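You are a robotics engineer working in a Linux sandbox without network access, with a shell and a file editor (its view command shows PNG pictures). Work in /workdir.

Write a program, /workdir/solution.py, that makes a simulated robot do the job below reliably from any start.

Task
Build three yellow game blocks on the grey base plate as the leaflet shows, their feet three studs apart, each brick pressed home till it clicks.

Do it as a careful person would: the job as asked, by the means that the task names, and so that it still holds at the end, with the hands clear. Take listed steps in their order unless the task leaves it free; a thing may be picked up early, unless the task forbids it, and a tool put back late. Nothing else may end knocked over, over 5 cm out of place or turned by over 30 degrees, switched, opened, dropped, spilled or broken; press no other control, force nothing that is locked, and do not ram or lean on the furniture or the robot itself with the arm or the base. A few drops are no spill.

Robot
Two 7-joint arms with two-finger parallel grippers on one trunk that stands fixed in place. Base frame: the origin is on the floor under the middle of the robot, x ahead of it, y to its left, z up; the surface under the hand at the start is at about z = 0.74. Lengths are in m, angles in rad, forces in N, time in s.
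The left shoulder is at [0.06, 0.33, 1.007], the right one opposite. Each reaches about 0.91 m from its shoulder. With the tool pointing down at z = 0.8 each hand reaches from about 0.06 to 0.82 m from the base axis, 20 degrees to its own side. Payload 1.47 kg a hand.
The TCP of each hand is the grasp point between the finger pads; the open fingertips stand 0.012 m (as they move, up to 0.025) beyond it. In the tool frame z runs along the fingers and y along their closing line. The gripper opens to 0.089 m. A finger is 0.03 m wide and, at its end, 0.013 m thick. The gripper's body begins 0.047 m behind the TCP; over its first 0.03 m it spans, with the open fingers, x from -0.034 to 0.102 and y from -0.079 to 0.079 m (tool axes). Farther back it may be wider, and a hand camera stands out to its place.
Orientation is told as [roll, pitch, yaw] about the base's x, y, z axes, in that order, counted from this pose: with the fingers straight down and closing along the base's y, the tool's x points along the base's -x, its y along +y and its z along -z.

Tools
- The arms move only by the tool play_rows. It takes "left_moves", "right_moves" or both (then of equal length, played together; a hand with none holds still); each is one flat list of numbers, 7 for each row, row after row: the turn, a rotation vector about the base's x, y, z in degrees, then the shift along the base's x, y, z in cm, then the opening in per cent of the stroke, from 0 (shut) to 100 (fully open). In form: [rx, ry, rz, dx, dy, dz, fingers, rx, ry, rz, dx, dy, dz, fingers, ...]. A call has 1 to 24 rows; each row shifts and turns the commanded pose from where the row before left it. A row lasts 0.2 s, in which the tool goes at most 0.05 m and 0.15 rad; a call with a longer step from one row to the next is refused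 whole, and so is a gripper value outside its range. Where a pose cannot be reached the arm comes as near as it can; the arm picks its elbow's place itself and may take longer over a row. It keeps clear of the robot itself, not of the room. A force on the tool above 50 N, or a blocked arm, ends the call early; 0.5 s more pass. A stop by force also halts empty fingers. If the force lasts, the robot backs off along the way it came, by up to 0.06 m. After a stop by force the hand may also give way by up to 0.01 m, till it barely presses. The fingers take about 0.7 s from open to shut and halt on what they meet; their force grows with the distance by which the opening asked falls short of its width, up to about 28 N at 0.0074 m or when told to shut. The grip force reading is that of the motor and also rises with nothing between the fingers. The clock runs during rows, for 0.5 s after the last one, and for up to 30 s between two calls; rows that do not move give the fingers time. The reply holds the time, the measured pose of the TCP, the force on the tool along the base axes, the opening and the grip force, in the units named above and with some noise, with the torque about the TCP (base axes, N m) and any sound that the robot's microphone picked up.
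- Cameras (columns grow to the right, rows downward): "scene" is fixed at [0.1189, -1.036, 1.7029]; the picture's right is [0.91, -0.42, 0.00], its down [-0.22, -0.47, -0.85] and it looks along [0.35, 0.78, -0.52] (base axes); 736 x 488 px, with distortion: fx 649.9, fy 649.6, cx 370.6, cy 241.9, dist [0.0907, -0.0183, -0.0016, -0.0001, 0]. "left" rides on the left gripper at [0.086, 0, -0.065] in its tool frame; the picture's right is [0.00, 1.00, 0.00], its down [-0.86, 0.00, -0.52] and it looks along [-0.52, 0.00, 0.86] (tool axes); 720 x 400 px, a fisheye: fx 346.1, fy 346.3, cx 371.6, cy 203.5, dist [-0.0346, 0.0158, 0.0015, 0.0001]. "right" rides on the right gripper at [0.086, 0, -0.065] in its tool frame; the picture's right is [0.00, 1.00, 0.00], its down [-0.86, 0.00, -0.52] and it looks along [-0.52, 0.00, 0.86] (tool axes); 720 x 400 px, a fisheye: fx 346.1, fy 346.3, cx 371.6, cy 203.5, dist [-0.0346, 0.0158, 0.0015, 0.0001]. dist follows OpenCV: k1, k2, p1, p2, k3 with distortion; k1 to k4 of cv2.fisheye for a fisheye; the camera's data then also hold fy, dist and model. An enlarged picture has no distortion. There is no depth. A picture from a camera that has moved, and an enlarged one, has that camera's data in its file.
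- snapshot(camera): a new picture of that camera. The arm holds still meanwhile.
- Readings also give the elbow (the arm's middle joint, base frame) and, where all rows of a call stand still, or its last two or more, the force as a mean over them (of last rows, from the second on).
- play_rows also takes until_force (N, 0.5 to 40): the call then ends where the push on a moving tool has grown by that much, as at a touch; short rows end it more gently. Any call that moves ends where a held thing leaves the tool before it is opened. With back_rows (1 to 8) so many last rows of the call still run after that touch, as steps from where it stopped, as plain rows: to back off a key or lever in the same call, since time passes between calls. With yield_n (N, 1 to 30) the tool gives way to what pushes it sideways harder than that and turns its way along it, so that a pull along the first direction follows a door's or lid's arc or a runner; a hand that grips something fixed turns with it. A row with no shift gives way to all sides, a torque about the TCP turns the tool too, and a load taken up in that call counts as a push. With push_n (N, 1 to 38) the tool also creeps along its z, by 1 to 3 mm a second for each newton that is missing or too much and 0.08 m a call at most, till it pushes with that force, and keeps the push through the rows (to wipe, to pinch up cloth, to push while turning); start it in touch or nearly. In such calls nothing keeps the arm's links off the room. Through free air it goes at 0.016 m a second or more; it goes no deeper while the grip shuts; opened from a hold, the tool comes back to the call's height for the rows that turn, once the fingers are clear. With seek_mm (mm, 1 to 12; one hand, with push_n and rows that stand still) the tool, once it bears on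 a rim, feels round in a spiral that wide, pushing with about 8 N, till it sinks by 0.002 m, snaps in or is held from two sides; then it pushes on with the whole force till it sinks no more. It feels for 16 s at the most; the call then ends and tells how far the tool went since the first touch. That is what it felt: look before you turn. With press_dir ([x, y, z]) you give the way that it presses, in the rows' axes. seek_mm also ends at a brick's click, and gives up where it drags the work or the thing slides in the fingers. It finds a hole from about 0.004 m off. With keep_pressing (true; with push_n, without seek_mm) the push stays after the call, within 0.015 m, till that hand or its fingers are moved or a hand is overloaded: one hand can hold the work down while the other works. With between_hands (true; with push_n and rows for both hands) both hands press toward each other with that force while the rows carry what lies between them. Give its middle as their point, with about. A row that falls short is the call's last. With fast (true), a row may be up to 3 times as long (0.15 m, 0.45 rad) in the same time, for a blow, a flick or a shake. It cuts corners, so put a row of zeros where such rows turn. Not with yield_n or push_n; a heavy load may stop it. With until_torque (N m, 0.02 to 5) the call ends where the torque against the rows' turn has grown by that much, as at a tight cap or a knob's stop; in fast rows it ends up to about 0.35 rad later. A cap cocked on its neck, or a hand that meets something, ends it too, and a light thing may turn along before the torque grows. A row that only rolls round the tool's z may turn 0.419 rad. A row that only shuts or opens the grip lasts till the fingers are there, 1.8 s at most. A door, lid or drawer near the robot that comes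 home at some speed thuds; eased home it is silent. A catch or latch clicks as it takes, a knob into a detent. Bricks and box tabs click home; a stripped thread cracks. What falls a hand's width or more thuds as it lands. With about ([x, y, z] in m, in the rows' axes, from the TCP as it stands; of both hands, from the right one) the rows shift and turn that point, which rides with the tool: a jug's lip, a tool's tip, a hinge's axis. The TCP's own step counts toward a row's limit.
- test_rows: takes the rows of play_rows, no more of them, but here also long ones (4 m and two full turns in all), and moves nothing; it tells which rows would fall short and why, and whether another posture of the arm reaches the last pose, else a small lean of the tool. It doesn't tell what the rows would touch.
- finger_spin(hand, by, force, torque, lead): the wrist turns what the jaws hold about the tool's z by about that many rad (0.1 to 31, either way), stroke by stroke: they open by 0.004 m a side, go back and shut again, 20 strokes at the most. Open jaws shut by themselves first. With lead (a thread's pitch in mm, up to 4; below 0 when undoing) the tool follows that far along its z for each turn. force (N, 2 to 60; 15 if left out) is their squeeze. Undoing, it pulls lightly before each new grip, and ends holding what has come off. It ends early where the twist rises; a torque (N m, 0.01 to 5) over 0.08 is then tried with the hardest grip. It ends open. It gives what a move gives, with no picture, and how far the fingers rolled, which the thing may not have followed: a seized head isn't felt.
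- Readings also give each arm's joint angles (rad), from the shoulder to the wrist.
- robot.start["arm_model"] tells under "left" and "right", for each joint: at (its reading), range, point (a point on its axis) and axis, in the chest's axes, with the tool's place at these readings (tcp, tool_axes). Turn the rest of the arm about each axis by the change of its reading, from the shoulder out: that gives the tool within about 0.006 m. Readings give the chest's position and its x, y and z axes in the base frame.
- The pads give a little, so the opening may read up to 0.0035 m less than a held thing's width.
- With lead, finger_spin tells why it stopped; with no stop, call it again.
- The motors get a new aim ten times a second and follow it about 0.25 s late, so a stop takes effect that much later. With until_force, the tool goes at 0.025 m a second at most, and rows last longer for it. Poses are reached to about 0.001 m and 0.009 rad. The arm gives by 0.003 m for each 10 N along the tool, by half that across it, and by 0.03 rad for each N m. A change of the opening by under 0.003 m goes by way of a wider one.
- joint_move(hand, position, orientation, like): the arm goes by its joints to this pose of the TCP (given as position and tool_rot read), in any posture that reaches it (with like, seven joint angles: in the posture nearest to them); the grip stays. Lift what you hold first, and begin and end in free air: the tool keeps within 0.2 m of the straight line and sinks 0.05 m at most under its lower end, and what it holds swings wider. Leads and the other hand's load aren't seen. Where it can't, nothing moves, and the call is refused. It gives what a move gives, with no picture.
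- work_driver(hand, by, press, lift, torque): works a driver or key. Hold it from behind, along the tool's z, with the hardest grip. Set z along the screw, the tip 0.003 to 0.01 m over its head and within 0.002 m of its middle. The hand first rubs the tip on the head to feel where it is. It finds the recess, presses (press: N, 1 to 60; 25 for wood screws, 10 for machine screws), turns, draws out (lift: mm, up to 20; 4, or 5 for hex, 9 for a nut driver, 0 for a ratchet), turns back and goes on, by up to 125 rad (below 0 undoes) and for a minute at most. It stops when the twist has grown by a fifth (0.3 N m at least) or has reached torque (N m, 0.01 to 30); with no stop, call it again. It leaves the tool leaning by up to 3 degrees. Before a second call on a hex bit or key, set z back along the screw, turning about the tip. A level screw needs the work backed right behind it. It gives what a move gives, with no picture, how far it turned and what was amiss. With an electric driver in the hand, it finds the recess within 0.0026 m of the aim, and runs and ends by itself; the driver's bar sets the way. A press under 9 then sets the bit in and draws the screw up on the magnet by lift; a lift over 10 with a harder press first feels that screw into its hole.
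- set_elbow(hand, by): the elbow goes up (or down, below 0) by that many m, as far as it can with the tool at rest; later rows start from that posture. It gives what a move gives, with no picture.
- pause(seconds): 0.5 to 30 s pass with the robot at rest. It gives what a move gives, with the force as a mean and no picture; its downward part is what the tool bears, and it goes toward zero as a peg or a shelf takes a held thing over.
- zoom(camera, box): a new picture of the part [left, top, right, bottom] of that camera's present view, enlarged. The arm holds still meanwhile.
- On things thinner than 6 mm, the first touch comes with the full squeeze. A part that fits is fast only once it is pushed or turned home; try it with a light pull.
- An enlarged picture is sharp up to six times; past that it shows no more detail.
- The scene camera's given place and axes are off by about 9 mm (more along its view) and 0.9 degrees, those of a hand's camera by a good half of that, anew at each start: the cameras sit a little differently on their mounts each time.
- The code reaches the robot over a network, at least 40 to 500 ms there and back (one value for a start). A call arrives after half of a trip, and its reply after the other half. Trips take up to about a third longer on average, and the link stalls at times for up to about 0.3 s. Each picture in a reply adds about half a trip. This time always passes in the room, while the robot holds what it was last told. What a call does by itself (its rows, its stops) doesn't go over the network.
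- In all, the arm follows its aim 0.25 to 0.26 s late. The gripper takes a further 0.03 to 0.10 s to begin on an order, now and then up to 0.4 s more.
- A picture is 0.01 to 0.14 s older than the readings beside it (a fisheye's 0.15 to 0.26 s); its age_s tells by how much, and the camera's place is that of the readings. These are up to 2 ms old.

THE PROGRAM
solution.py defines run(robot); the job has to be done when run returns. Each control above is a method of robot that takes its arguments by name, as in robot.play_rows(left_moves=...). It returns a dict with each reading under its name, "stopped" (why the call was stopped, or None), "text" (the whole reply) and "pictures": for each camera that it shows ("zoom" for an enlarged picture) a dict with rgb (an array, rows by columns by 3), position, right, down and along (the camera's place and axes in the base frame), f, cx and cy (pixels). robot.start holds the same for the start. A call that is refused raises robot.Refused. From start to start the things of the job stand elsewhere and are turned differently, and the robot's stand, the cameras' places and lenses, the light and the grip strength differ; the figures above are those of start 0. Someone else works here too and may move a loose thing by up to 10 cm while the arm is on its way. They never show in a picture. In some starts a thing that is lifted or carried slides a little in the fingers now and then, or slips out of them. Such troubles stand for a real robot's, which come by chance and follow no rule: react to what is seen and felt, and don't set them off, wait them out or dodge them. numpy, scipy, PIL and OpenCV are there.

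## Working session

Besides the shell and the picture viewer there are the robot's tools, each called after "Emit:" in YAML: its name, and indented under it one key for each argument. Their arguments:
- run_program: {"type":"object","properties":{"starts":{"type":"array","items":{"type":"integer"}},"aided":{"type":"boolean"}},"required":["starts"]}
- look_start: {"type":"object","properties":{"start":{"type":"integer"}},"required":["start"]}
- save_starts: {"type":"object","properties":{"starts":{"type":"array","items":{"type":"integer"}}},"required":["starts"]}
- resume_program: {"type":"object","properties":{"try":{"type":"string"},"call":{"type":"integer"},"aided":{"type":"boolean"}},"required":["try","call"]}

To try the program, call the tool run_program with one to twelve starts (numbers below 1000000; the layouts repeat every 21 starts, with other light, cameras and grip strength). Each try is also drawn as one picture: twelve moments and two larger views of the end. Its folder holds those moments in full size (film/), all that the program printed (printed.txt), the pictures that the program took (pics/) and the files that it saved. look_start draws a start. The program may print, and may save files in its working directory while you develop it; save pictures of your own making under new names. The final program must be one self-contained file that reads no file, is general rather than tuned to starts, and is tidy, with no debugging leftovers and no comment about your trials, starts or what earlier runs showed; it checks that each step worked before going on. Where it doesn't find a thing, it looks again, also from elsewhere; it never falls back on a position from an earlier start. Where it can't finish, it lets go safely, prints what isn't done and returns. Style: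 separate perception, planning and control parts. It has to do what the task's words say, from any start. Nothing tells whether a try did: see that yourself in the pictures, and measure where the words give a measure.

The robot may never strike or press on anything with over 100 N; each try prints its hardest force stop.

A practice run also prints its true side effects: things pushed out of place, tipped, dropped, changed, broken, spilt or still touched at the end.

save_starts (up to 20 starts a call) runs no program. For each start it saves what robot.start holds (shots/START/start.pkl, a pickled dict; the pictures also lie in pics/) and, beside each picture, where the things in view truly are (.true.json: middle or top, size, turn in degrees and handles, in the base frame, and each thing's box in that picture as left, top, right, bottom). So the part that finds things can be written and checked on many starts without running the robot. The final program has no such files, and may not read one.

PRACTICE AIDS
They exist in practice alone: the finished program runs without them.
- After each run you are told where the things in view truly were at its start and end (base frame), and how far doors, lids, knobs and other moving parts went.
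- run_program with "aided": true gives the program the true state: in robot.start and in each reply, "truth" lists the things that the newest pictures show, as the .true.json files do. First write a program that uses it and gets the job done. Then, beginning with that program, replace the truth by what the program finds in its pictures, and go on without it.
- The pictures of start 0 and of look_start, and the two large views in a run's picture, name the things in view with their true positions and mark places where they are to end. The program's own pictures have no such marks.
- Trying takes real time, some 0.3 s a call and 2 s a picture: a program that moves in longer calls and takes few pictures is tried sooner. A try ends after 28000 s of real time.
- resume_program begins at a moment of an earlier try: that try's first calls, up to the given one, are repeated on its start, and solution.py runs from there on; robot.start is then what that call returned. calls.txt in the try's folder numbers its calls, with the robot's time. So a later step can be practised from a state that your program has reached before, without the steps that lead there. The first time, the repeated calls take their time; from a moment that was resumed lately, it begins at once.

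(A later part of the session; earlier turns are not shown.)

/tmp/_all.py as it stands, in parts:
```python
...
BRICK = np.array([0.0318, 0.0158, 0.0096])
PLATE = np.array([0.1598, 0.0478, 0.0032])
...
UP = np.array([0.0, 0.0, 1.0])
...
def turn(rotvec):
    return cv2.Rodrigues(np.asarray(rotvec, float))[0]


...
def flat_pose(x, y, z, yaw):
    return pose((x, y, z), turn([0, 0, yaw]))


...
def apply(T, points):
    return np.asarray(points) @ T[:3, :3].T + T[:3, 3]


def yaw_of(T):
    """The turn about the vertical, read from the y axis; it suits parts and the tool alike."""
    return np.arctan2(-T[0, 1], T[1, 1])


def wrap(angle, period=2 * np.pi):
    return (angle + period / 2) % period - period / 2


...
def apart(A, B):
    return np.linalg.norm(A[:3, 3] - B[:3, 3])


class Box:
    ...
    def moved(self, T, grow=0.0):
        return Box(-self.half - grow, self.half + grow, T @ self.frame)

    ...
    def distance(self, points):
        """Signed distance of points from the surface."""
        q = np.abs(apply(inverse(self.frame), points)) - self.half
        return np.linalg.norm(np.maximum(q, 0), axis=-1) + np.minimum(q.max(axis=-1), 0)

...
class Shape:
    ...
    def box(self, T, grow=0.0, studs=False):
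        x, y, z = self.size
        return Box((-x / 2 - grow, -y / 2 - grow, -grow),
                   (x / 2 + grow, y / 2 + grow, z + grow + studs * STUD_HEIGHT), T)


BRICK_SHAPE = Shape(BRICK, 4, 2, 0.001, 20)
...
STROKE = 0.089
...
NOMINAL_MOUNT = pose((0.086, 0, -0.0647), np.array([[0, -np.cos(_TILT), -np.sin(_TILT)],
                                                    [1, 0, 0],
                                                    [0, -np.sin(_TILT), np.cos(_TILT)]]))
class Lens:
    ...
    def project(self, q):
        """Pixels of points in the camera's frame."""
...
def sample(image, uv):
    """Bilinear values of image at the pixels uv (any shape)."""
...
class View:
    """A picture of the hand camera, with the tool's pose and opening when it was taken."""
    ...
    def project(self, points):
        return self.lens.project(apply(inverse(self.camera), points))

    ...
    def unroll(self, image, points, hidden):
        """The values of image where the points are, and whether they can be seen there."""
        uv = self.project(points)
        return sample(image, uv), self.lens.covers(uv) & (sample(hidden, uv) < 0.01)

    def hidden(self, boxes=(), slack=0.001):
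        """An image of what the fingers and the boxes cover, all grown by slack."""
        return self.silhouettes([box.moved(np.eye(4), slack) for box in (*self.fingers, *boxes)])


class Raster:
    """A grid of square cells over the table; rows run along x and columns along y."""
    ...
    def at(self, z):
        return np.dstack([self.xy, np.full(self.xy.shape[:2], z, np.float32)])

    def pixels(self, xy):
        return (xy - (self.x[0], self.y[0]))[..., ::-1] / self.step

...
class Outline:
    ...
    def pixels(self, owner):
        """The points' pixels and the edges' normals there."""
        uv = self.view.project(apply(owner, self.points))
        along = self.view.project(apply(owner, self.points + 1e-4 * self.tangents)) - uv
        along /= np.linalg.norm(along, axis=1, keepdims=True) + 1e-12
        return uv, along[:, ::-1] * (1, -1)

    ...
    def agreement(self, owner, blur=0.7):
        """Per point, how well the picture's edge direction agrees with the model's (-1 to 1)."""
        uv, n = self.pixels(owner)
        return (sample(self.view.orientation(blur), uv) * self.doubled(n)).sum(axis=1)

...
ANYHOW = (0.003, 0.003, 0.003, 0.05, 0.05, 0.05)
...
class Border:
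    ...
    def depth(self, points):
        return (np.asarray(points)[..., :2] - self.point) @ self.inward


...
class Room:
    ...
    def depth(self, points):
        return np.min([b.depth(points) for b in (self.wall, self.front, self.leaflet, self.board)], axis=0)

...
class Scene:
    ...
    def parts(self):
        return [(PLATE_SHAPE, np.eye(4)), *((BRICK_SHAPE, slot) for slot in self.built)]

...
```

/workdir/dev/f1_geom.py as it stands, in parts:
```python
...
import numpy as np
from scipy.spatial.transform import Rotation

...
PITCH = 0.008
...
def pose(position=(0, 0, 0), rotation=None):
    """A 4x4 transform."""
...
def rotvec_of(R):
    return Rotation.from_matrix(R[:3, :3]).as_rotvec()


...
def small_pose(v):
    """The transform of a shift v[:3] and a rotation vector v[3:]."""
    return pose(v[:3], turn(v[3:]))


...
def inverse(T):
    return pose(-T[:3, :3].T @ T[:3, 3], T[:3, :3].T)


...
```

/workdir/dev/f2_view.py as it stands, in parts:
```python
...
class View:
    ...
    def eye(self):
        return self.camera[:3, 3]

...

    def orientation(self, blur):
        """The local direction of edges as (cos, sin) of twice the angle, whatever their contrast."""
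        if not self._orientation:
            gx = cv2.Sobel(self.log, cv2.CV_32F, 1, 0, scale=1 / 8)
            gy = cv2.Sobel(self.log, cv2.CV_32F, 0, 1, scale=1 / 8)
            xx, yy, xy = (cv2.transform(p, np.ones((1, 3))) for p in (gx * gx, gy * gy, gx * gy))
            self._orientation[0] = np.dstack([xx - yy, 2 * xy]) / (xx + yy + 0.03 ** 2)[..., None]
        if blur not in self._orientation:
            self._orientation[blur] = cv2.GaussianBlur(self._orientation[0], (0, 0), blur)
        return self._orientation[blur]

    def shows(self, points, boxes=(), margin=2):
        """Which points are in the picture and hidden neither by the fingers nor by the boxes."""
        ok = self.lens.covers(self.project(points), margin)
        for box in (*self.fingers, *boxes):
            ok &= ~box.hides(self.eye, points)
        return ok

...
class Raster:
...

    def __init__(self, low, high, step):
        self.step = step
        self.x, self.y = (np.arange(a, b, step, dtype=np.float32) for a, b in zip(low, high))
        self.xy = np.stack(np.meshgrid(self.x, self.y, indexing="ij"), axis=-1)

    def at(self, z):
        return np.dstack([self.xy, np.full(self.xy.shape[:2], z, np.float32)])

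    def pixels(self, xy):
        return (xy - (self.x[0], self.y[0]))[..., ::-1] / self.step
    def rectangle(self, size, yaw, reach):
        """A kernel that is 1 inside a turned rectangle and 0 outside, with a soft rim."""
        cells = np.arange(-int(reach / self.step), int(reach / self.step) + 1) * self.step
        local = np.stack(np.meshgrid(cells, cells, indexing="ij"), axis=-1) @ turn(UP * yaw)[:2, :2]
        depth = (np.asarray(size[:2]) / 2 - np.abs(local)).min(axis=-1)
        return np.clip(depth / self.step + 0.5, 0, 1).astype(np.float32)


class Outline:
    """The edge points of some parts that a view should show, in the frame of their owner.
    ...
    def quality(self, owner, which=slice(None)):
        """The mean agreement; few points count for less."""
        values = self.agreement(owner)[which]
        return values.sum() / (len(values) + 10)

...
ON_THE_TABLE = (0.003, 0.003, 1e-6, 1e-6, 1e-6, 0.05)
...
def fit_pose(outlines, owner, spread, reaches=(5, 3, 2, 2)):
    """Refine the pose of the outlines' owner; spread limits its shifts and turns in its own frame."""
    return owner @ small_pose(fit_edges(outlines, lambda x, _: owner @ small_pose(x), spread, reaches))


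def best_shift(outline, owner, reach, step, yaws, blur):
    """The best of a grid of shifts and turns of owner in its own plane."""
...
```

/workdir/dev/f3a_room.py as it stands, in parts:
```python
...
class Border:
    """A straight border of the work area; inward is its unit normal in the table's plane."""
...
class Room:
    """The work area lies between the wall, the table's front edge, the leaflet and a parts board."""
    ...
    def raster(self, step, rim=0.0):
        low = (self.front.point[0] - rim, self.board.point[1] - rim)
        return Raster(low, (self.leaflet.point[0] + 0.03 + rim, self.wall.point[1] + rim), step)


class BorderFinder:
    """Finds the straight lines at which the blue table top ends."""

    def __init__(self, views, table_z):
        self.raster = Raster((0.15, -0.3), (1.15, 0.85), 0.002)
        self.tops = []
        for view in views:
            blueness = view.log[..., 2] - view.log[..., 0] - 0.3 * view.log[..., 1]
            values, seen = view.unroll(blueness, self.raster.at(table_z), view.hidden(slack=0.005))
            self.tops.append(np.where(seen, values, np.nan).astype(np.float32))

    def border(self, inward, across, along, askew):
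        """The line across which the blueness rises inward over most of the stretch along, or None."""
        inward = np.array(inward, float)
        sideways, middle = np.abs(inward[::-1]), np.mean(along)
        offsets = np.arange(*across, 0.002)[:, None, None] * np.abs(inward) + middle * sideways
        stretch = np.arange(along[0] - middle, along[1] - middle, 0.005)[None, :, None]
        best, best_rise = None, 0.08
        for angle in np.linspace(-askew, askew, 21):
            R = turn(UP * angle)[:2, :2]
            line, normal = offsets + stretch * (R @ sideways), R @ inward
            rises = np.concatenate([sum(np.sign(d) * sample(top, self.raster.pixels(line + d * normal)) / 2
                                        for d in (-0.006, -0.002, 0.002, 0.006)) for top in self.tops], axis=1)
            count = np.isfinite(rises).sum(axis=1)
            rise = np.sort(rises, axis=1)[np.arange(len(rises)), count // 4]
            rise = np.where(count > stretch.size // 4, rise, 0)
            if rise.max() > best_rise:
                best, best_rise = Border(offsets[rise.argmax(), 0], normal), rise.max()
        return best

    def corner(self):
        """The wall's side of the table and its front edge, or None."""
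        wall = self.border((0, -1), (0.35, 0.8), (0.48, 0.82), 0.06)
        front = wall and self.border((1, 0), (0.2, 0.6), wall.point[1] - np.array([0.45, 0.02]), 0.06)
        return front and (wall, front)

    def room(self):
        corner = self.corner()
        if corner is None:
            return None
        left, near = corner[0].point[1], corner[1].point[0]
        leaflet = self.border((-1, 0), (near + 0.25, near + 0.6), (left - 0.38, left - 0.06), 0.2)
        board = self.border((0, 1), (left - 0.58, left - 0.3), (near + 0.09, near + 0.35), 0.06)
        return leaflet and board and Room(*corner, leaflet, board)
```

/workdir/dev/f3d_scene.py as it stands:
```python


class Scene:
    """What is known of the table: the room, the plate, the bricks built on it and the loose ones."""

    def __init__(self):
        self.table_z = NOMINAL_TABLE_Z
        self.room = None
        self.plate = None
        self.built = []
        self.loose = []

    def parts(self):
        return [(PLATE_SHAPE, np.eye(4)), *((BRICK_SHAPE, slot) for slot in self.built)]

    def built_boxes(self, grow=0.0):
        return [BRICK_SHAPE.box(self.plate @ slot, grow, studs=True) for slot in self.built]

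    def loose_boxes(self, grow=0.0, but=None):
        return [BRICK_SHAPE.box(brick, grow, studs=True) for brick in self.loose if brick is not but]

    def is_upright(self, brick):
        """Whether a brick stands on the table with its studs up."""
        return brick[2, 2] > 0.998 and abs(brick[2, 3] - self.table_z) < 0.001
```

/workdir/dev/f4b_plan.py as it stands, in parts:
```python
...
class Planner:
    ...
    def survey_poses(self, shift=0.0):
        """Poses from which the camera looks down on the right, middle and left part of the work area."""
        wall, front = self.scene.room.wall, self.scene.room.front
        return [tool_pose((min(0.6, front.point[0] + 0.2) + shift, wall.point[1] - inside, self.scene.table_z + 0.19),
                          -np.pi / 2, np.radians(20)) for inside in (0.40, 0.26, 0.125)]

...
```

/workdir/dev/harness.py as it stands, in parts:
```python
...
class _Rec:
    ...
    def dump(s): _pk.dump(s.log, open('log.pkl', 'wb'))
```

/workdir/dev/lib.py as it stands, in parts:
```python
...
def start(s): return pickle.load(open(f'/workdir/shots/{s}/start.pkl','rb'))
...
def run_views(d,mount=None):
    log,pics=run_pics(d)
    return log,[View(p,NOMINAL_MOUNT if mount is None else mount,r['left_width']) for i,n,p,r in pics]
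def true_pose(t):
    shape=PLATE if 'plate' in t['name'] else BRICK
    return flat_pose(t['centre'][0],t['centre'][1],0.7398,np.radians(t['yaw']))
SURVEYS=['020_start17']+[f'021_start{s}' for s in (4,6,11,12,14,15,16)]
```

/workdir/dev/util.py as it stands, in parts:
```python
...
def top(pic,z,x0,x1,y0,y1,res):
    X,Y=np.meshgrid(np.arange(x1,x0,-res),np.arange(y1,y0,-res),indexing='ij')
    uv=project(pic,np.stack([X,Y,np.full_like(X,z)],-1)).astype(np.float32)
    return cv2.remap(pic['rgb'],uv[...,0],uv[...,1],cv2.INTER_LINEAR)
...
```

View /tmp/o.png

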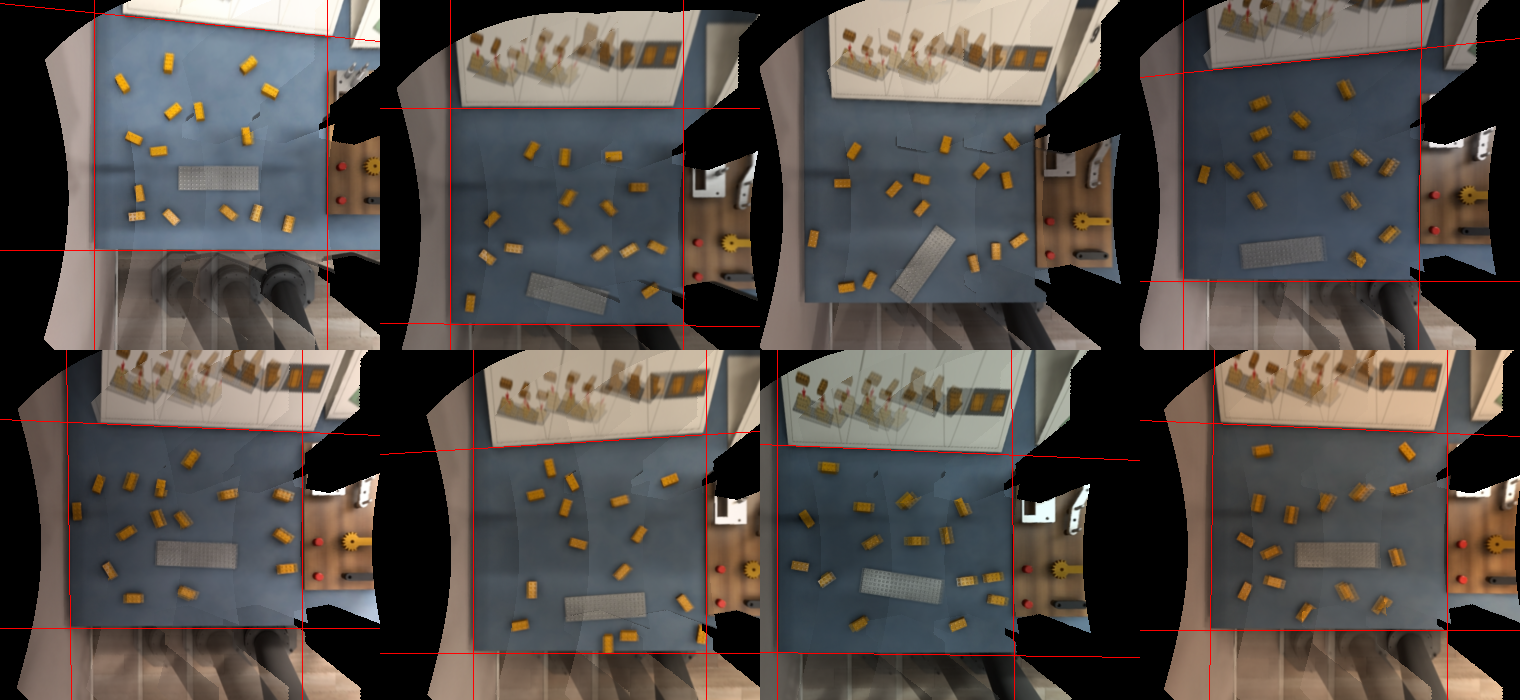

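```bash
cd /workdir/dev; python - <<'E'
s=open('f3a_room.py').read()
a=s.index('class BorderFinder')
s=s[:a]+'''class BorderFinder:
    """Finds the straight lines at which the colour of the table top ends."""

    def __init__(self, views, table_z):
        self.raster = Raster((0.15, -0.3), (1.15, 0.85), 0.002)
        middle = (np.abs(self.raster.xy - (0.62, 0.25)) < (0.12, 0.18)).all(axis=-1)
        self.tops = []
        for view in views:
            colour = np.dstack([view.log[..., 2] - view.log[..., 0], 0.25 * view.log[..., 1]])
            values, seen = view.unroll(colour, self.raster.at(table_z), view.hidden(slack=0.005))
            if (seen & middle).sum() > 500:
                likeness = -np.abs(values - np.median(values[seen & middle], axis=0)).sum(axis=-1)
                self.tops.append(np.where(seen, likeness, np.nan).astype(np.float32))

    def border(self, inward, across, along, askew):
        """The line across which the table's colour begins over most of the stretch along, or None."""
        inward = np.array(inward, float)
        sideways, middle = np.abs(inward[::-1]), np.mean(along)
        offsets = np.arange(*across, 0.002)[:, None, None] * np.abs(inward) + middle * sideways
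        stretch = np.arange(along[0] - middle, along[1] - middle, 0.005)[None, :, None]
        best, best_rise = None, 0.06
        for angle in np.linspace(-askew, askew, 21) if self.tops else ():
            R = turn(UP * angle)[:2, :2]
            line, normal = offsets + stretch * (R @ sideways), R @ inward
            rises = np.concatenate([sum(np.sign(d) * sample(top, self.raster.pixels(line + d * normal)) / 2
                                        for d in (-0.006, -0.002, 0.002, 0.006)) for top in self.tops], axis=1)
            count = np.isfinite(rises).sum(axis=1)
            rise = np.sort(rises, axis=1)[np.arange(len(rises)), count // 4]
            rise = np.where(count > stretch.size // 4, rise, 0)
            if rise.max() > best_rise:
                best, best_rise = Border(offsets[rise.argmax(), 0], normal), rise.max()
        return best

    def corner(self):
        """The wall's side of the table and its front edge, or None."""
        wall = self.border((0, -1), (0.35, 0.8), (0.48, 0.82), 0.06)
        front = wall and self.border((1, 0), (0.2, 0.6), wall.point[1] - np.array([0.45, 0.02]), 0.06)
        return front and (wall, front)

    def room(self):
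        corner = self.corner()
        if corner is None:
            return None
        left, near = corner[0].point[1], corner[1].point[0]
        leaflet = self.border((-1, 0), (near + 0.25, near + 0.6), (left - 0.38, left - 0.06), 0.2)
        board = self.border((0, 1), (left - 0.58, left - 0.3), (near + 0.09, near + 0.35), 0.06)
        return leaflet and board and Room(*corner, leaflet, board)
'''
open('f3a_room.py','w').write(s)
s=open('f4b_plan.py').read()
s=s.replace("min(0.6, front.point[0] + 0.2)","min(0.58, front.point[0] + 0.2)").replace("(0.40, 0.26, 0.125)","(0.45, 0.29, 0.125)")
open('f4b_plan.py','w').write(s)
E
cat > _a.py <<'E'
from lib import *
f=lambda b: None if b is None else '%.3f/%.3f'%(b.point@np.abs(np.round(b.inward)),np.abs(b.inward).min())
print([ (s,)+tuple(f(b) for b in (BorderFinder([View(start(s)['pictures']['left'],NOMINAL_MOUNT,STROKE)],0.74).corner() or [None])) for s in range(20)])
for d in SURVEYS:
    log,views=run_views(d)
    room=BorderFinder(views[:3],0.74).room()
    tr=log[0][2]['truth']; Y=[];P=[];T=[]
    for v in views:
        y=(v.log[...,0]+v.log[...,1])/2-v.log[...,2]; R=room.raster(0.004); val,seen=v.unroll(y,R.at(0.74),v.hidden(slack=0.005)); y0=np.median(val[seen]); T.append(np.percentile(val[seen],[5,80])-y0)
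        for t in tr:
            if 'brick' not in t['name'] and 'plate' not in t['name']: continue
            S=PLATE if 'plate' in t['name'] else BRICK
            g=np.stack(np.meshgrid(np.linspace(-.3,.3,9),np.linspace(-.2,.2,5),[1]),-1).reshape(-1,3)*S
            val,seen=v.unroll(y,apply(true_pose(t),g),v.hidden(slack=0.005))
            if seen.all(): (P if S is PLATE else Y).append(np.median(val)-y0)
    print(d,[f(b) for b in (room.wall,room.front,room.leaflet,room.board)],'table',np.min(T).round(2),np.max(T).round(2),'plate',np.min(P).round(2),np.max(P).round(2),'brick',np.sort(Y)[:3].round(2),np.median(Y).round(2))
E
python _a.py; python fake.py | tr '\n' ' '
```

```text
[(0, '0.464/0.000', '0.436/0.000'), (1, '0.568/0.000', '0.384/0.000'), (2, '0.512/0.000', '0.436/0.006'), (3, '0.560/0.012', '0.440/0.000'), (4, '0.524/0.000', '0.348/0.000'), (5, '0.510/0.000', '0.378/0.000'), (6, '0.560/0.006', '0.380/0.012'), (7, '0.570/0.000', '0.392/0.006'), (8, '0.518/0.000', '0.438/0.000'), (9, '0.568/0.000', '0.436/0.012'), (10, '0.570/0.000', '0.440/0.000'), (11, '0.570/0.000', '0.432/0.000'), (12, '0.522/0.012', '0.430/0.018'), (13, '0.470/0.000', '0.390/0.000'), (14, '0.464/0.000', '0.388/0.000'), (15, None), (16, '0.516/0.018', '0.436/0.000'), (17, '0.470/0.000', '0.480/0.000'), (18, '0.470/0.018', '0.390/0.012'), (19, '0.468/0.000', '0.340/0.012')]
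020_start17 ['0.468/0.000', '0.500/0.000', '0.950/0.100', '0.006/0.000'] table -0.04 0.21 plate 0.19 0.22 brick [0.42 0.57 0.6 ] 1.55
021_start4 ['0.516/0.000', '0.352/0.000', '0.786/0.000', '0.054/0.000'] table -0.03 0.2 plate 0.19 0.22 brick [0.52 0.53 0.65] 1.44
021_start6 ['0.570/0.000', '0.392/0.000', '0.796/0.040', '0.110/0.018'] table -0.03 0.15 plate 0.21 0.21 brick [0.77 0.78 0.93] 1.46
021_start11 ['0.572/0.000', '0.440/0.000', '0.874/0.100', '0.100/0.018'] table -0.03 0.19 plate 0.19 0.19 brick [0.85 0.86 0.89] 1.7
021_start12 ['0.520/0.012', '0.446/0.000', '0.844/0.040', '0.054/0.000'] table -0.03 0.2 plate 0.19 0.2 brick [0.76 0.81 0.91] 1.68
021_start14 ['0.470/0.000', '0.396/0.000', '0.816/0.060', '0.008/0.012'] table -0.04 0.2 plate 0.19 0.21 brick [0.64 0.73 0.79] 1.67
021_start15 ['0.624/0.000', '0.392/0.000', '0.800/0.020', '0.154/0.000'] table -0.03 0.19 plate 0.19 0.21 brick [0.51 0.59 1.  ] 1.71
021_start16 ['0.516/0.000', '0.440/0.012', '0.844/0.040', '0.046/0.000'] table -0.04 0.19 plate 0.18 0.21 brick [0.68 0.86 0.93] 1.59
0 11211222122111222122222 2.2 1 11211222212211222112111 1.7 2 11112221211111122122221 2.2 3 11211222211221221121121 3.6 4 11222212221121122112212 2.1 5 11211222221112212212222 2.3 6 11211222221222222111222 2.2 7 11211222211111221111111 1.5 8 11211222222122221221122 3.2 9 11211222221122112121221 2.2 10 11211221211222112111122 2.1 11 11211222212221112122112 3.2 12 11211221122121111212122 3.1 13 11211211122112211221121 2.6 14 11211211221121221222121 2.0 Traceback (most recent call last):
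  File "/workdir/dev/fake.py", line 5, in <module>
    wall,front=BorderFinder([View(st['pictures']['left'],NOMINAL_MOUNT,STROKE)],0.74).corner()
    ^^^^^^^^^^
TypeError: cannot unpack non-iterable NoneType object
```

```bash
cd /workdir/dev; cat > _a.py <<'E'
from lib import *
def prof(self, inward, across, along, askew, frac):
        inward = np.array(inward, float)
        sideways, middle = np.abs(inward[::-1]), np.mean(along)
        offsets = np.arange(*across, 0.002)[:, None, None] * np.abs(inward) + middle * sideways
        stretch = np.arange(along[0] - middle, along[1] - middle, 0.005)[None, :, None]
        out=[]
        for angle in np.linspace(-askew, askew, 21):
            R = turn(UP * angle)[:2, :2]
            line, normal = offsets + stretch * (R @ sideways), R @ inward
            rises = np.concatenate([sum(np.sign(d) * sample(top, self.raster.pixels(line + d * normal)) / 2
                                        for d in (-0.006, -0.002, 0.002, 0.006)) for top in self.tops], axis=1)
            count = np.isfinite(rises).sum(axis=1)
            rise = np.sort(rises, axis=1)[np.arange(len(rises)), (count*frac).astype(int).clip(0,rises.shape[1]-1)]
            out.append(np.where(count > stretch.size // 4, rise, 0))
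        r=np.max(out,0); k=r.argmax(); r2=r.copy(); r2[max(0,k-8):k+9]=0
        return across[0]+k*0.002, r[k], r2.max()
for frac in (0.25,0.4):
  o=[]
  for s in range(20):
    bf=BorderFinder([View(start(s)['pictures']['left'],NOMINAL_MOUNT,STROKE)],0.74)
    w=prof(bf,(0,-1),(0.35,0.8),(0.48,0.82),0.06,frac); f=prof(bf,(1,0),(0.2,0.6),w[0]-np.array([0.45,0.02]),0.06,frac)
    o.append('%d:%.2f %.2f/%.2f %.2f %.2f/%.2f'%(s,*w,*f))
  print(frac,' | '.join(o))
E
python _a.py
```

```text
0.25 0:0.46 0.25/0.04 0.44 0.34/0.02 | 1:0.57 0.13/0.01 0.38 0.32/0.01 | 2:0.51 0.22/0.02 0.44 0.36/0.02 | 3:0.56 0.20/0.01 0.44 0.32/0.01 | 4:0.52 0.21/0.02 0.35 0.36/0.01 | 5:0.51 0.19/0.04 0.38 0.36/0.01 | 6:0.56 0.20/0.03 0.38 0.27/0.01 | 7:0.57 0.20/0.03 0.39 0.35/0.01 | 8:0.52 0.22/0.01 0.44 0.28/0.01 | 9:0.57 0.18/0.01 0.44 0.33/0.02 | 10:0.57 0.21/0.01 0.44 0.31/0.02 | 11:0.57 0.20/0.01 0.43 0.38/0.01 | 12:0.52 0.21/0.06 0.43 0.37/0.07 | 13:0.47 0.21/0.01 0.39 0.32/0.02 | 14:0.46 0.22/0.02 0.39 0.36/0.02 | 15:0.63 0.04/0.01 0.39 0.11/0.01 | 16:0.52 0.20/0.03 0.44 0.31/0.04 | 17:0.47 0.24/0.01 0.48 0.32/0.02 | 18:0.47 0.22/0.03 0.39 0.36/0.01 | 19:0.47 0.20/0.03 0.34 0.36/0.02
0.4 0:0.46 0.25/0.05 0.44 0.37/0.03 | 1:0.57 0.14/0.02 0.38 0.36/0.02 | 2:0.51 0.23/0.02 0.44 0.38/0.03 | 3:0.56 0.21/0.02 0.44 0.34/0.02 | 4:0.52 0.22/0.02 0.35 0.37/0.02 | 5:0.51 0.19/0.04 0.38 0.37/0.03 | 6:0.56 0.20/0.03 0.38 0.30/0.02 | 7:0.57 0.21/0.03 0.39 0.37/0.02 | 8:0.52 0.23/0.01 0.44 0.30/0.01 | 9:0.57 0.19/0.01 0.44 0.37/0.03 | 10:0.57 0.21/0.01 0.44 0.35/0.03 | 11:0.57 0.21/0.03 0.43 0.42/0.02 | 12:0.52 0.21/0.06 0.43 0.39/0.08 | 13:0.47 0.21/0.01 0.39 0.33/0.02 | 14:0.46 0.22/0.03 0.39 0.39/0.02 | 15:0.63 0.04/0.01 0.39 0.13/0.02 | 16:0.52 0.20/0.04 0.44 0.36/0.04 | 17:0.47 0.24/0.02 0.48 0.36/0.02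 | 18:0.47 0.22/0.03 0.39 0.37/0.02 | 19:0.47 0.20/0.03 0.34 0.36/0.02
```

```bash
cd /workdir/dev; python - <<'E'
s=open('f3a_room.py').read()
s=s.replace('''                likeness = -np.abs(values - np.median(values[seen & middle], axis=0)).sum(axis=-1)
''','''                likeness = values[..., 0] - np.abs(values[..., 1] - np.median(values[seen & middle, 1]))
''').replace("0.25 * view.log[..., 1]","0.15 * view.log[..., 1]").replace("at which the colour of the table top ends","at which the blue table top ends")
open('f3a_room.py','w').write(s)
E
sed -i 's/for frac in (0.25,0.4)/for frac in (0.25,)/' _a.py; cat >> _a.py <<'E'
for d in SURVEYS:
    log,views=run_views(d); bf=BorderFinder(views[:3],0.74)
    w=prof(bf,(0,-1),(0.35,0.8),(0.48,0.82),0.06,.25); f=prof(bf,(1,0),(0.2,0.6),w[0]-np.array([0.45,0.02]),0.06,.25); left,near=w[0],f[0]
    l=prof(bf,(-1, 0), (near + 0.25, near + 0.6), (left - 0.38, left - 0.06), 0.2,.25); b=prof(bf,(0, 1), (left - 0.58, left - 0.3), (near + 0.09, near + 0.35), 0.06,.25)
    print(d,np.round([w,f,l,b],3).tolist())
E
python _a.py
```

```text
0.25 0:0.46 0.26/0.03 0.44 0.36/0.02 | 1:0.56 0.24/0.01 0.38 0.35/0.01 | 2:0.51 0.24/0.02 0.44 0.36/0.02 | 3:0.56 0.22/0.01 0.44 0.34/0.01 | 4:0.53 0.22/0.01 0.35 0.37/0.01 | 5:0.51 0.20/0.03 0.38 0.37/0.01 | 6:0.56 0.21/0.02 0.38 0.36/0.01 | 7:0.57 0.24/0.02 0.39 0.38/0.01 | 8:0.52 0.23/0.01 0.44 0.33/0.01 | 9:0.57 0.24/0.01 0.44 0.33/0.01 | 10:0.57 0.22/0.01 0.44 0.33/0.01 | 11:0.57 0.22/0.01 0.43 0.38/0.01 | 12:0.52 0.22/0.05 0.43 0.37/0.04 | 13:0.47 0.22/0.01 0.39 0.34/0.01 | 14:0.46 0.24/0.02 0.39 0.36/0.01 | 15:0.62 0.26/0.01 0.38 0.35/0.02 | 16:0.52 0.21/0.02 0.44 0.32/0.04 | 17:0.47 0.25/0.01 0.48 0.35/0.01 | 18:0.47 0.23/0.02 0.39 0.35/0.01 | 19:0.47 0.21/0.02 0.34 0.35/0.01
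020_start17 [[0.468, 0.258, 0.009], [0.5, 0.406, 0.035], [0.95, 0.274, 0.001], [0.006, 0.683, 0.009]]
021_start4 [[0.516, 0.244, 0.02], [0.352, 0.326, 0.012], [0.784, 0.332, 0.005], [0.052, 0.614, 0.019]]
021_start6 [[0.57, 0.255, 0.014], [0.392, 0.29, 0.019], [0.796, 0.315, 0.003], [0.11, 0.621, 0.006]]
021_start11 [[0.572, 0.274, 0.012], [0.44, 0.378, 0.005], [0.874, 0.257, 0.009], [0.1, 0.514, 0.026]]
021_start12 [[0.52, 0.285, 0.008], [0.446, 0.416, 0.005], [0.844, 0.244, 0.006], [0.054, 0.627, 0.04]]
021_start14 [[0.47, 0.265, 0.024], [0.396, 0.361, 0.005], [0.814, 0.292, 0.005], [0.008, 0.599, 0.013]]
021_start15 [[0.624, 0.261, 0.001], [0.392, 0.392, 0.007], [0.8, 0.317, 0.003], [0.154, 0.573, 0.043]]
021_start16 [[0.516, 0.282, 0.018], [0.44, 0.326, 0.005], [0.844, 0.287, 0.006], [0.046, 0.567, 0.02]]
```

```bash
cd /workdir/dev; cat > f3b_find.py <<'E'


class TopView:
    """One view unrolled on the work area: where it is yellow, and where it is grey and studded."""

    def __init__(self, scene, view, boxes=(), step=0.001):
        self.raster = scene.room.raster(step, rim=0.03)
        self.inside = scene.room.depth(self.raster.xy) > 0.003
        hidden = view.hidden(boxes, scene.slack)
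        yellow = (view.log[..., 0] + view.log[..., 1]) / 2 - view.log[..., 2]
        features = np.dstack([yellow, view.log[..., 1]])
        low, seen_low = view.unroll(features, self.raster.at(scene.table_z + 0.002), hidden)
        high, seen_high = view.unroll(yellow, self.raster.at(scene.table_z + 0.008), hidden)
        self.seen = seen_low & seen_high & self.inside
        table = np.percentile(low[self.seen, 0], 15) if self.seen.any() else 0.0
        self.tint, self.brightness = low[..., 0] - table, low[..., 1]
        self.yellow = np.clip((np.minimum(low[..., 0], high) - table - 0.3) / 0.12, 0, 1) * self.seen

    def plate_evidence(self):
        """Above zero where the plate may be, below zero on the bare table, zero where nothing tells."""
        step = self.raster.step
        detail = np.abs(self.brightness - cv2.GaussianBlur(self.brightness, (0, 0), 0.002 / step))
        studded = np.clip(cv2.GaussianBlur(detail, (0, 0), 0.003 / step) / 0.015 - 1, -1, 1)
        grey = np.clip((self.tint - 0.11) / 0.06, -1, 1)
        bricks = cv2.dilate((self.tint > 0.4).astype(np.uint8), np.ones((5, 5), np.uint8)) > 0
        return ((studded + grey) / 2 * (self.seen & ~bricks)).astype(np.float32)


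def best_rectangle(raster, evidence, size, rim, yaws):
    """Where a rectangle best covers the evidence and its surroundings don't: a score up to 1, x, y, yaw."""
    best = (-np.inf,)
    for yaw in yaws:
        reach = np.hypot(*size[:2]) / 2 + 1.5 * rim
        inner = raster.rectangle(size, yaw, reach)
        ring = raster.rectangle(size + 2 * rim, yaw, reach) - inner
        scores = cv2.filter2D(evidence, -1, (inner - ring) / inner.sum(), borderType=cv2.BORDER_CONSTANT)
        row, column = np.unravel_index(scores.argmax(), scores.shape)
        best = max(best, (scores[row, column], raster.x[row], raster.y[column], yaw))
    return best


class BrickFinder:
    """Finds the loose bricks in one view."""

    GOOD = 0.5

    def __init__(self, scene, view, boxes=()):
        self.scene, self.view = scene, view
        self.boxes = [*scene.built_boxes(0.002), *boxes]
        self.top = TopView(scene, view, self.boxes)

    def guesses(self):
        """Rough poses of whatever is yellow, taken for bricks that stand upright."""
        raster, yellow = self.top.raster, self.top.yellow
        count, labels, stats, _ = cv2.connectedComponentsWithStats((yellow > 0.5).astype(np.uint8))
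        for label in range(1, count):
            column, row, columns, rows, area = stats[label]
            window = np.s_[max(0, row - 20):row + rows + 20, max(0, column - 20):column + columns + 20]
            blob, part = (labels[window] == label).astype(np.float32), raster.part(window)
            while area > 90:
                _, x, y, yaw = best_rectangle(part, blob, BRICK, 0.002, np.arange(0, np.pi, np.pi / 18))
                guess = flat_pose(x, y, self.scene.table_z, yaw)
                covered = BRICK_SHAPE.box(guess).distance(part.at(self.scene.table_z + 0.005)) < 0.006
                if blob[covered].sum() <= 90:
                    break
                blob[covered] = 0
                area = blob.sum()
                yield guess

    def refine(self, guess):
        """The pose of an upright brick near guess, and how well it fits."""
        outline = Outline(self.view, guess, [(BRICK_SHAPE, np.eye(4))], self.boxes)
        if len(outline) < 40:
            return guess, 0.0
        blur = float(np.clip(round(0.0005 * self.view.scale(guess[:3, 3]), 1), 0.7, 1.5))
        brick = best_shift(outline, guess, 0.003, 0.00075, np.radians([-8, -4, 0, 4, 8]), round(blur))
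        outline = Outline(self.view, brick, [(BRICK_SHAPE, np.eye(4))], self.boxes)
        brick = fit_pose([outline], brick, ON_THE_TABLE, (3, 2, 2))
        return brick, outline.quality(brick)

    def sees_all_of(self, brick):
        corners = BRICK_SHAPE.box(brick, 0.002).corners()
        return self.view.shows(corners, [box.moved(np.eye(4), 0.001) for box in self.boxes]).all()
E
python - <<'E'
s=open('f2_view.py').read()
s=s.replace('''    def orientation(self, blur):''','''    def scale(self, point):
        """Pixels for each metre at point."""
        return self.lens.focal[0] / np.linalg.norm(point - self.eye)

    def orientation(self, blur):''')
s=s.replace('''    def __init__(self, low, high, step):
        self.step = step
        self.x, self.y = (np.arange(a, b, step, dtype=np.float32) for a, b in zip(low, high))
        self.xy = np.stack(np.meshgrid(self.x, self.y, indexing="ij"), axis=-1)
''','''    def __init__(self, low, high, step):
        self.step = step
        self.x, self.y = (np.arange(a, b, step, dtype=np.float32) for a, b in zip(low, high))
        self.xy = np.stack(np.meshgrid(self.x, self.y, indexing="ij"), axis=-1)

    def part(self, window):
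        cells = self.xy[window]
        return Raster(cells[0, 0], cells[-1, -1] + self.step / 2, self.step)
''')
open('f2_view.py','w').write(s)
s=open('f3d_scene.py').read()
s=s.replace("        self.room = None\n","        self.slack = 0.006          # how far the camera may misplace things\n        self.room = None\n")
open('f3d_scene.py','w').write(s)
E
cat > _a.py <<'E'
from lib import *
for d in SURVEYS:
    log,views=run_views(d); scene=Scene(); scene.room=BorderFinder(views[:3],0.74).room()
    tr=[true_pose(t) for t in log[0][2]['truth'] if 'brick' in t['name']]
    P=true_pose([t for t in log[0][2]['truth'] if 'plate' in t['name']][0])
    t0=time.time(); Q={0:[],1:[]}; E=[]; miss=0; false=[]
    for k,v in enumerate(views):
        bf=BrickFinder(scene,v); found=[bf.refine(g) for g in bf.guesses()]
        for b,q in found:
            t=min(tr,key=lambda t:apart(t,b))
            if apart(t,b)>0.015: false.append((k,b[:2,3].round(3),round(q,2),bf.sees_all_of(b))); continue
            if bf.sees_all_of(t) and bf.sees_all_of(b): Q[k>2].append(q); E.append((apart(t,b)*1000,abs(np.degrees(wrap(yaw_of(t)-yaw_of(b),np.pi)))))
        miss+=sum(bf.sees_all_of(t) and min([apart(t,b) for b,q in found]+[1])>0.015 for t in tr)
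    t1=time.time()
    ev=[TopView(scene,v,step=0.002) for v in views[:3]]; e=sum(t.plate_evidence() for t in ev)/np.maximum(1,sum(t.seen*1 for t in ev))
    sc,x,y,yaw=best_rectangle(ev[0].raster,e.astype(np.float32),PLATE,0.008,np.arange(0,np.pi,np.pi/60))
    print(d,'q',np.sort(Q[0])[:3].round(2),np.median(Q[0]).round(2),np.sort(Q[1])[:3].round(2),np.median(Q[1]).round(2) if Q[1] else 0,'err',np.max(E,0).round(1),'miss',miss,'false',false,'t %.2f'%((t1-t0)/len(views)))
    print('    plate %.2f'%sc,np.round((np.array([x,y])-P[:2,3])*1000),np.degrees(wrap(yaw-yaw_of(P),np.pi)).round(1),'t %.2f'%(time.time()-t1))
E
python _a.py
```

```text
020_start17 q [0.33 0.35 0.36] 0.41 [0.43 0.59 0.59] 0.66 err [8.1 2.7] miss 0 false [(5, array([0.557, 0.3  ]), np.float64(0.13), np.True_), (6, array([0.757, 0.248]), np.float64(0.1), np.False_), (7, array([0.56, 0.37]), np.float64(0.45), np.False_), (7, array([0.705, 0.164]), np.float64(0.17), np.False_), (7, array([0.699, 0.377]), np.float64(0.1), np.True_), (11, array([0.848, 0.318]), np.float64(0.08), np.False_)] t 0.50
    plate 0.95 [ 3. -1.] 0.0 t 0.76
021_start4 q [0.34 0.35 0.36] 0.43 [0.78 0.78 0.8 ] 0.79 err [7.1 2.7] miss 1 false [(7, array([0.477, 0.239]), np.float64(0.09), np.False_)] t 0.45
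    plate 0.78 [ 7. -3.] -1.0 t 0.80
021_start6 q [0.34 0.35 0.36] 0.41 [] 0 err [9.2 3.2] miss 0 false [] t 0.92
    plate 0.87 [-4.  2.] 0.0 t 0.79
021_start11 q [0.08 0.31 0.32] 0.38 [0.53 0.53 0.53] 0.53 err [10.5 83.2] miss 1 false [(1, array([0.823, 0.244]), np.float64(0.1), np.True_), (5, array([0.446, 0.387]), np.float64(0.15), np.True_), (5, array([0.448, 0.33 ]), np.float64(0.1), np.True_)] t 0.37
    plate 0.86 [-5.  1.] 0.0 t 0.60
021_start12 q [0.14 0.32 0.33] 0.38 [0.51 0.52 0.57] 0.65 err [ 8.1 21.3] miss 1 false [(7, array([0.494, 0.409]), np.float64(0.15), np.False_), (8, array([0.641, 0.337]), np.float64(0.09), np.False_)] t 0.39
    plate 0.90 [ 3. -1.] 0.0 t 0.57
021_start14 q [0.33 0.34 0.36] 0.42 [0.29 0.54 0.55] 0.66 err [7.2 9.5] miss 0 false [(3, array([0.4  , 0.135]), np.float64(0.05), np.True_), (5, array([0.405, 0.231]), np.float64(0.11), np.True_), (5, array([0.397, 0.181]), np.float64(0.2), np.True_)] t 0.45
    plate 0.86 [2. 1.] -1.0 t 0.56
021_start15 q [0.34 0.35 0.35] 0.39 [0.47 0.55 0.58] 0.6 err [8.6 6.3] miss 0 false [(3, array([0.546, 0.216]), np.float64(0.31), np.False_), (6, array([0.456, 0.44 ]), np.float64(0.12), np.False_), (8, array([0.595, 0.445]), np.float64(0.22), np.False_)] t 0.40
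    plate 0.98 [1. 1.] 0.0 t 0.55
021_start16 q [0.06 0.1  0.31] 0.39 [0.37 0.39 0.43] 0.48 err [14.6 77.3] miss 5 false [(3, array([0.494, 0.166]), np.float64(0.11), np.True_), (3, array([0.584, 0.137]), np.float64(0.45), np.True_), (3, array([0.584, 0.131]), np.float64(0.24), np.True_), (4, array([0.65 , 0.367]), np.float64(0.13), np.False_), (5, array([0.449, 0.341]), np.float64(0.16), np.True_), (5, array([0.471, 0.186]), np.float64(0.19), np.True_), (7, array([0.534, 0.41 ]), np.float64(0.44), np.False_), (7, array([0.528, 0.428]), np.float64(0.15), np.False_), (7, array([0.595, 0.416]), np.float64(0.47), np.True_), (7, array([0.588, 0.431]), np.float64(0.15), np.False_)] t 0.47
    plate 0.76 [ 1. -6.] 0.0 t 0.64
```

```bash
cd /workdir/dev; cat > f3c_plate.py <<'E'


class PlateFinder:
    """Finds the plate, with what is built on it, in one view."""

    GOOD = 0.22

    def __init__(self, scene, view, boxes=()):
        self.scene, self.view = scene, view
        self.boxes = boxes

    @staticmethod
    def search(scene, views):
        """The rough pose of the plate anywhere in the views, or None."""
        tops = [TopView(scene, view, step=0.002) for view in views]
        evidence = sum(top.plate_evidence() for top in tops) / np.maximum(1, sum(1 * top.seen for top in tops))
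        score, x, y, yaw = best_rectangle(tops[0].raster, evidence.astype(np.float32), PLATE, 0.008,
                                          np.arange(0, np.pi, np.pi / 60))
        return flat_pose(x, y, scene.table_z, yaw) if score > 0.2 else None

    def outline(self, plate):
        return Outline(self.view, plate, self.scene.parts(), self.boxes)

    def on_the_studs(self, guess, heights):
        """The pose near guess at which the studs match, give or take whole studs."""
        outline = self.outline(guess)
        blur = max(1, round(0.0005 * self.view.scale(guess[:3, 3])))
        sight = (self.view.eye - guess[:3, 3]) / (self.view.eye - guess[:3, 3])[2]
        poses = [best_shift(outline, pose(height * sight) @ guess, PITCH / 2, 0.0008,
                            np.radians(np.arange(-3, 3.1, 0.75)), blur) for height in heights]
        return max(poses, key=lambda T: outline.scores(T, T[None], blur)[0])

    def counted(self, plate):
        """The pose moved by whole studs to where the plate's ends and the bricks on it match too."""
        for _ in range(6):
            outline = self.outline(plate)
            typical = max(self.GOOD, np.percentile(outline.agreement(plate), 60))
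            poses = [plate @ pose((u * PITCH, v * PITCH, 0))
                     for u, v in ((0, 0), (1, 0), (-1, 0), (0, 1), (0, -1), (2, 0), (-2, 0))]
            gains = [(outline.agreement(T) - typical / 2) @ self.view.shows(apply(T, outline.points), self.boxes)
                     for T in poses]
            if max(gains) < gains[0] + 6 * typical:
                break
            plate = poses[np.argmax(gains)]
        return plate

    def track(self, plate, spread=ON_THE_TABLE):
        """The pose fitted to the edges near plate, and how well it fits."""
        outline = self.outline(plate)
        if len(outline) < 150:
            return plate, 0.0
        plate = fit_pose([outline], plate, spread, (4, 3, 2, 2))
        return plate, outline.quality(plate)

    def find(self, guess, calibrated=True):
        """The pose of the plate within some millimetres of guess, or None."""
        if len(self.outline(guess)) < 150:
            return None
        spread = ON_THE_TABLE if calibrated else ANYHOW
        plate = self.on_the_studs(guess, [0.0] if calibrated else np.arange(-0.012, 0.013, 0.003))
        plate, quality = self.track(self.counted(self.track(plate, spread)[0]), spread)
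        return plate if quality > self.GOOD else None


def calibrate(sightings, table_z):
    """The camera's mount, the table's height, the plate's pose and the largest misfit in metres.

    sightings are views from several sides, each with the plate's pose as fitted freely to it alone.
    """
    grid = np.array([(u, v, PLATE[2]) for u in np.linspace(-0.075, 0.075, 7) for v in (-0.02, 0.02)])
    marks = [grid[view.shows(apply(plate, grid))] for view, plate in sightings]
    pixels = [view.project(apply(plate, points)) for (view, plate), points in zip(sightings, marks)]
    first = sightings[0][1]
    spread = np.array([0.004] * 3 + [0.01] * 3 + [0.02, 0.02, 0.002, 0.1])

    def unpack(x):
        return NOMINAL_MOUNT @ small_pose(x[:6]), flat_pose(*(x[6:] + (*first[:2, 3], table_z, yaw_of(first))))

    def misfits(x):
        mount, plate = unpack(x)
        return np.concatenate([(view.lens.project(apply(inverse(view.tool @ mount) @ plate, points)) - uv).ravel()
                               / view.scale(plate[:3, 3]) for (view, _), points, uv in zip(sightings, marks, pixels)])

    x = least_squares(lambda v: np.append(misfits(v * spread) / 0.0002, v), np.zeros(10)).x * spread
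    mount, plate = unpack(x)
    return mount, plate, np.abs(misfits(x)).max()
E
sed -i 's/^from scipy.spatial.transform import Rotation/from scipy.optimize import least_squares\nfrom scipy.spatial.transform import Rotation/' f1_geom.py
cat > t_cal2.py <<'E'
from lib import *
cal={}
for d in SURVEYS:
    log,views=run_views(d); scene=Scene(); scene.room=BorderFinder(views[:3],0.74).room()
    if len(views)<5: continue
    P=true_pose([t for t in log[0][2]['truth'] if 'plate' in t['name']][0])
    t0=time.time(); guess=PlateFinder.search(scene,views[:3]); S=[]; Q=[]
    for v in views[3:9]:
        v.mount=mount if S else NOMINAL_MOUNT
        f=PlateFinder(scene,v); p=f.find(guess,False)
        if p is None: Q.append(None); continue
        Q.append(round(float(f.outline(p).quality(p)),2)); S.append((v,p))
        mount,guess,err=calibrate(S,0.74); Q.append('%.2f'%(err*1000))
    D=inverse(NOMINAL_MOUNT)@mount; cal[d]=(mount,guess)
    print(d,Q,'\n   mount',D[:3,3]*1000,np.degrees(rotvec_of(D)),'plate',(guess-P)[:3,3]*1000,np.degrees(wrap(yaw_of(guess)-yaw_of(P),np.pi)).round(2),'t %.1f'%(time.time()-t0))
pickle.dump(cal,open('cal.pkl','wb'))
E
python t_cal2.py
```

```text
020_start17 [0.52, '0.01', 0.64, '0.12', 0.55, '0.27', 0.7, '0.26', 0.63, '0.33', 0.69, '0.36'] 
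   mount [-4.419  0.964 -2.293] [ 0.077 -0.216  0.073] plate [-0.492 -1.365 -0.176] -0.42 t 4.5
021_start4 [0.55, '0.02', 0.58, '0.03', 0.62, '0.26', 0.69, '0.32', 0.61, '0.33', 0.73, '0.32'] 
   mount [-2.882 -4.244 -0.631] [-0.005 -0.374 -0.049] plate [ 1.229  0.835 -0.367] -0.05 t 4.3
021_start11 [0.64, '0.01', 0.59, '0.02', 0.64, '0.13', 0.56, '0.21', 0.67, '0.23', 0.73, '0.28'] 
   mount [1.516 0.892 8.458] [ 0.417 -0.024 -0.358] plate [ 0.219 -0.581 -0.141] 0.24 t 4.4
021_start12 [0.64, '0.01', 0.6, '0.06', 0.65, '0.16', 0.61, '0.29', 0.68, '0.44', 0.72, '0.51'] 
   mount [-0.956 -1.489  4.888] [-0.189 -0.105  0.537] plate [ 1.209  0.035 -0.282] 0.52 t 4.4
021_start14 [0.62, '0.03', 0.61, '0.14', 0.65, '0.29', 0.64, '0.29', 0.66, '0.28', 0.7, '0.29'] 
   mount [-3.78  -0.172 -0.739] [-0.395  0.521  0.361] plate [ 1.504 -0.141 -0.213] -0.66 t 4.5
021_start15 [0.6, '0.02', 0.6, '0.11', 0.61, '0.11', 0.67, '0.24', 0.64, '0.31', 0.71, '0.30'] 
   mount [-1.637  0.192  6.995] [-0.284 -0.225 -0.011] plate [-0.742 -0.599  0.017] 0.53 t 3.9
021_start16 [0.64, '0.01', 0.61, '0.13', 0.65, '0.33', 0.62, '0.37', 0.67, '0.35', 0.71, '0.36'] 
   mount [-3.13  -4.629  7.768] [ 0.257  0.776 -0.789] plate [1.535 0.128 0.041] 0.53 t 4.0
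```

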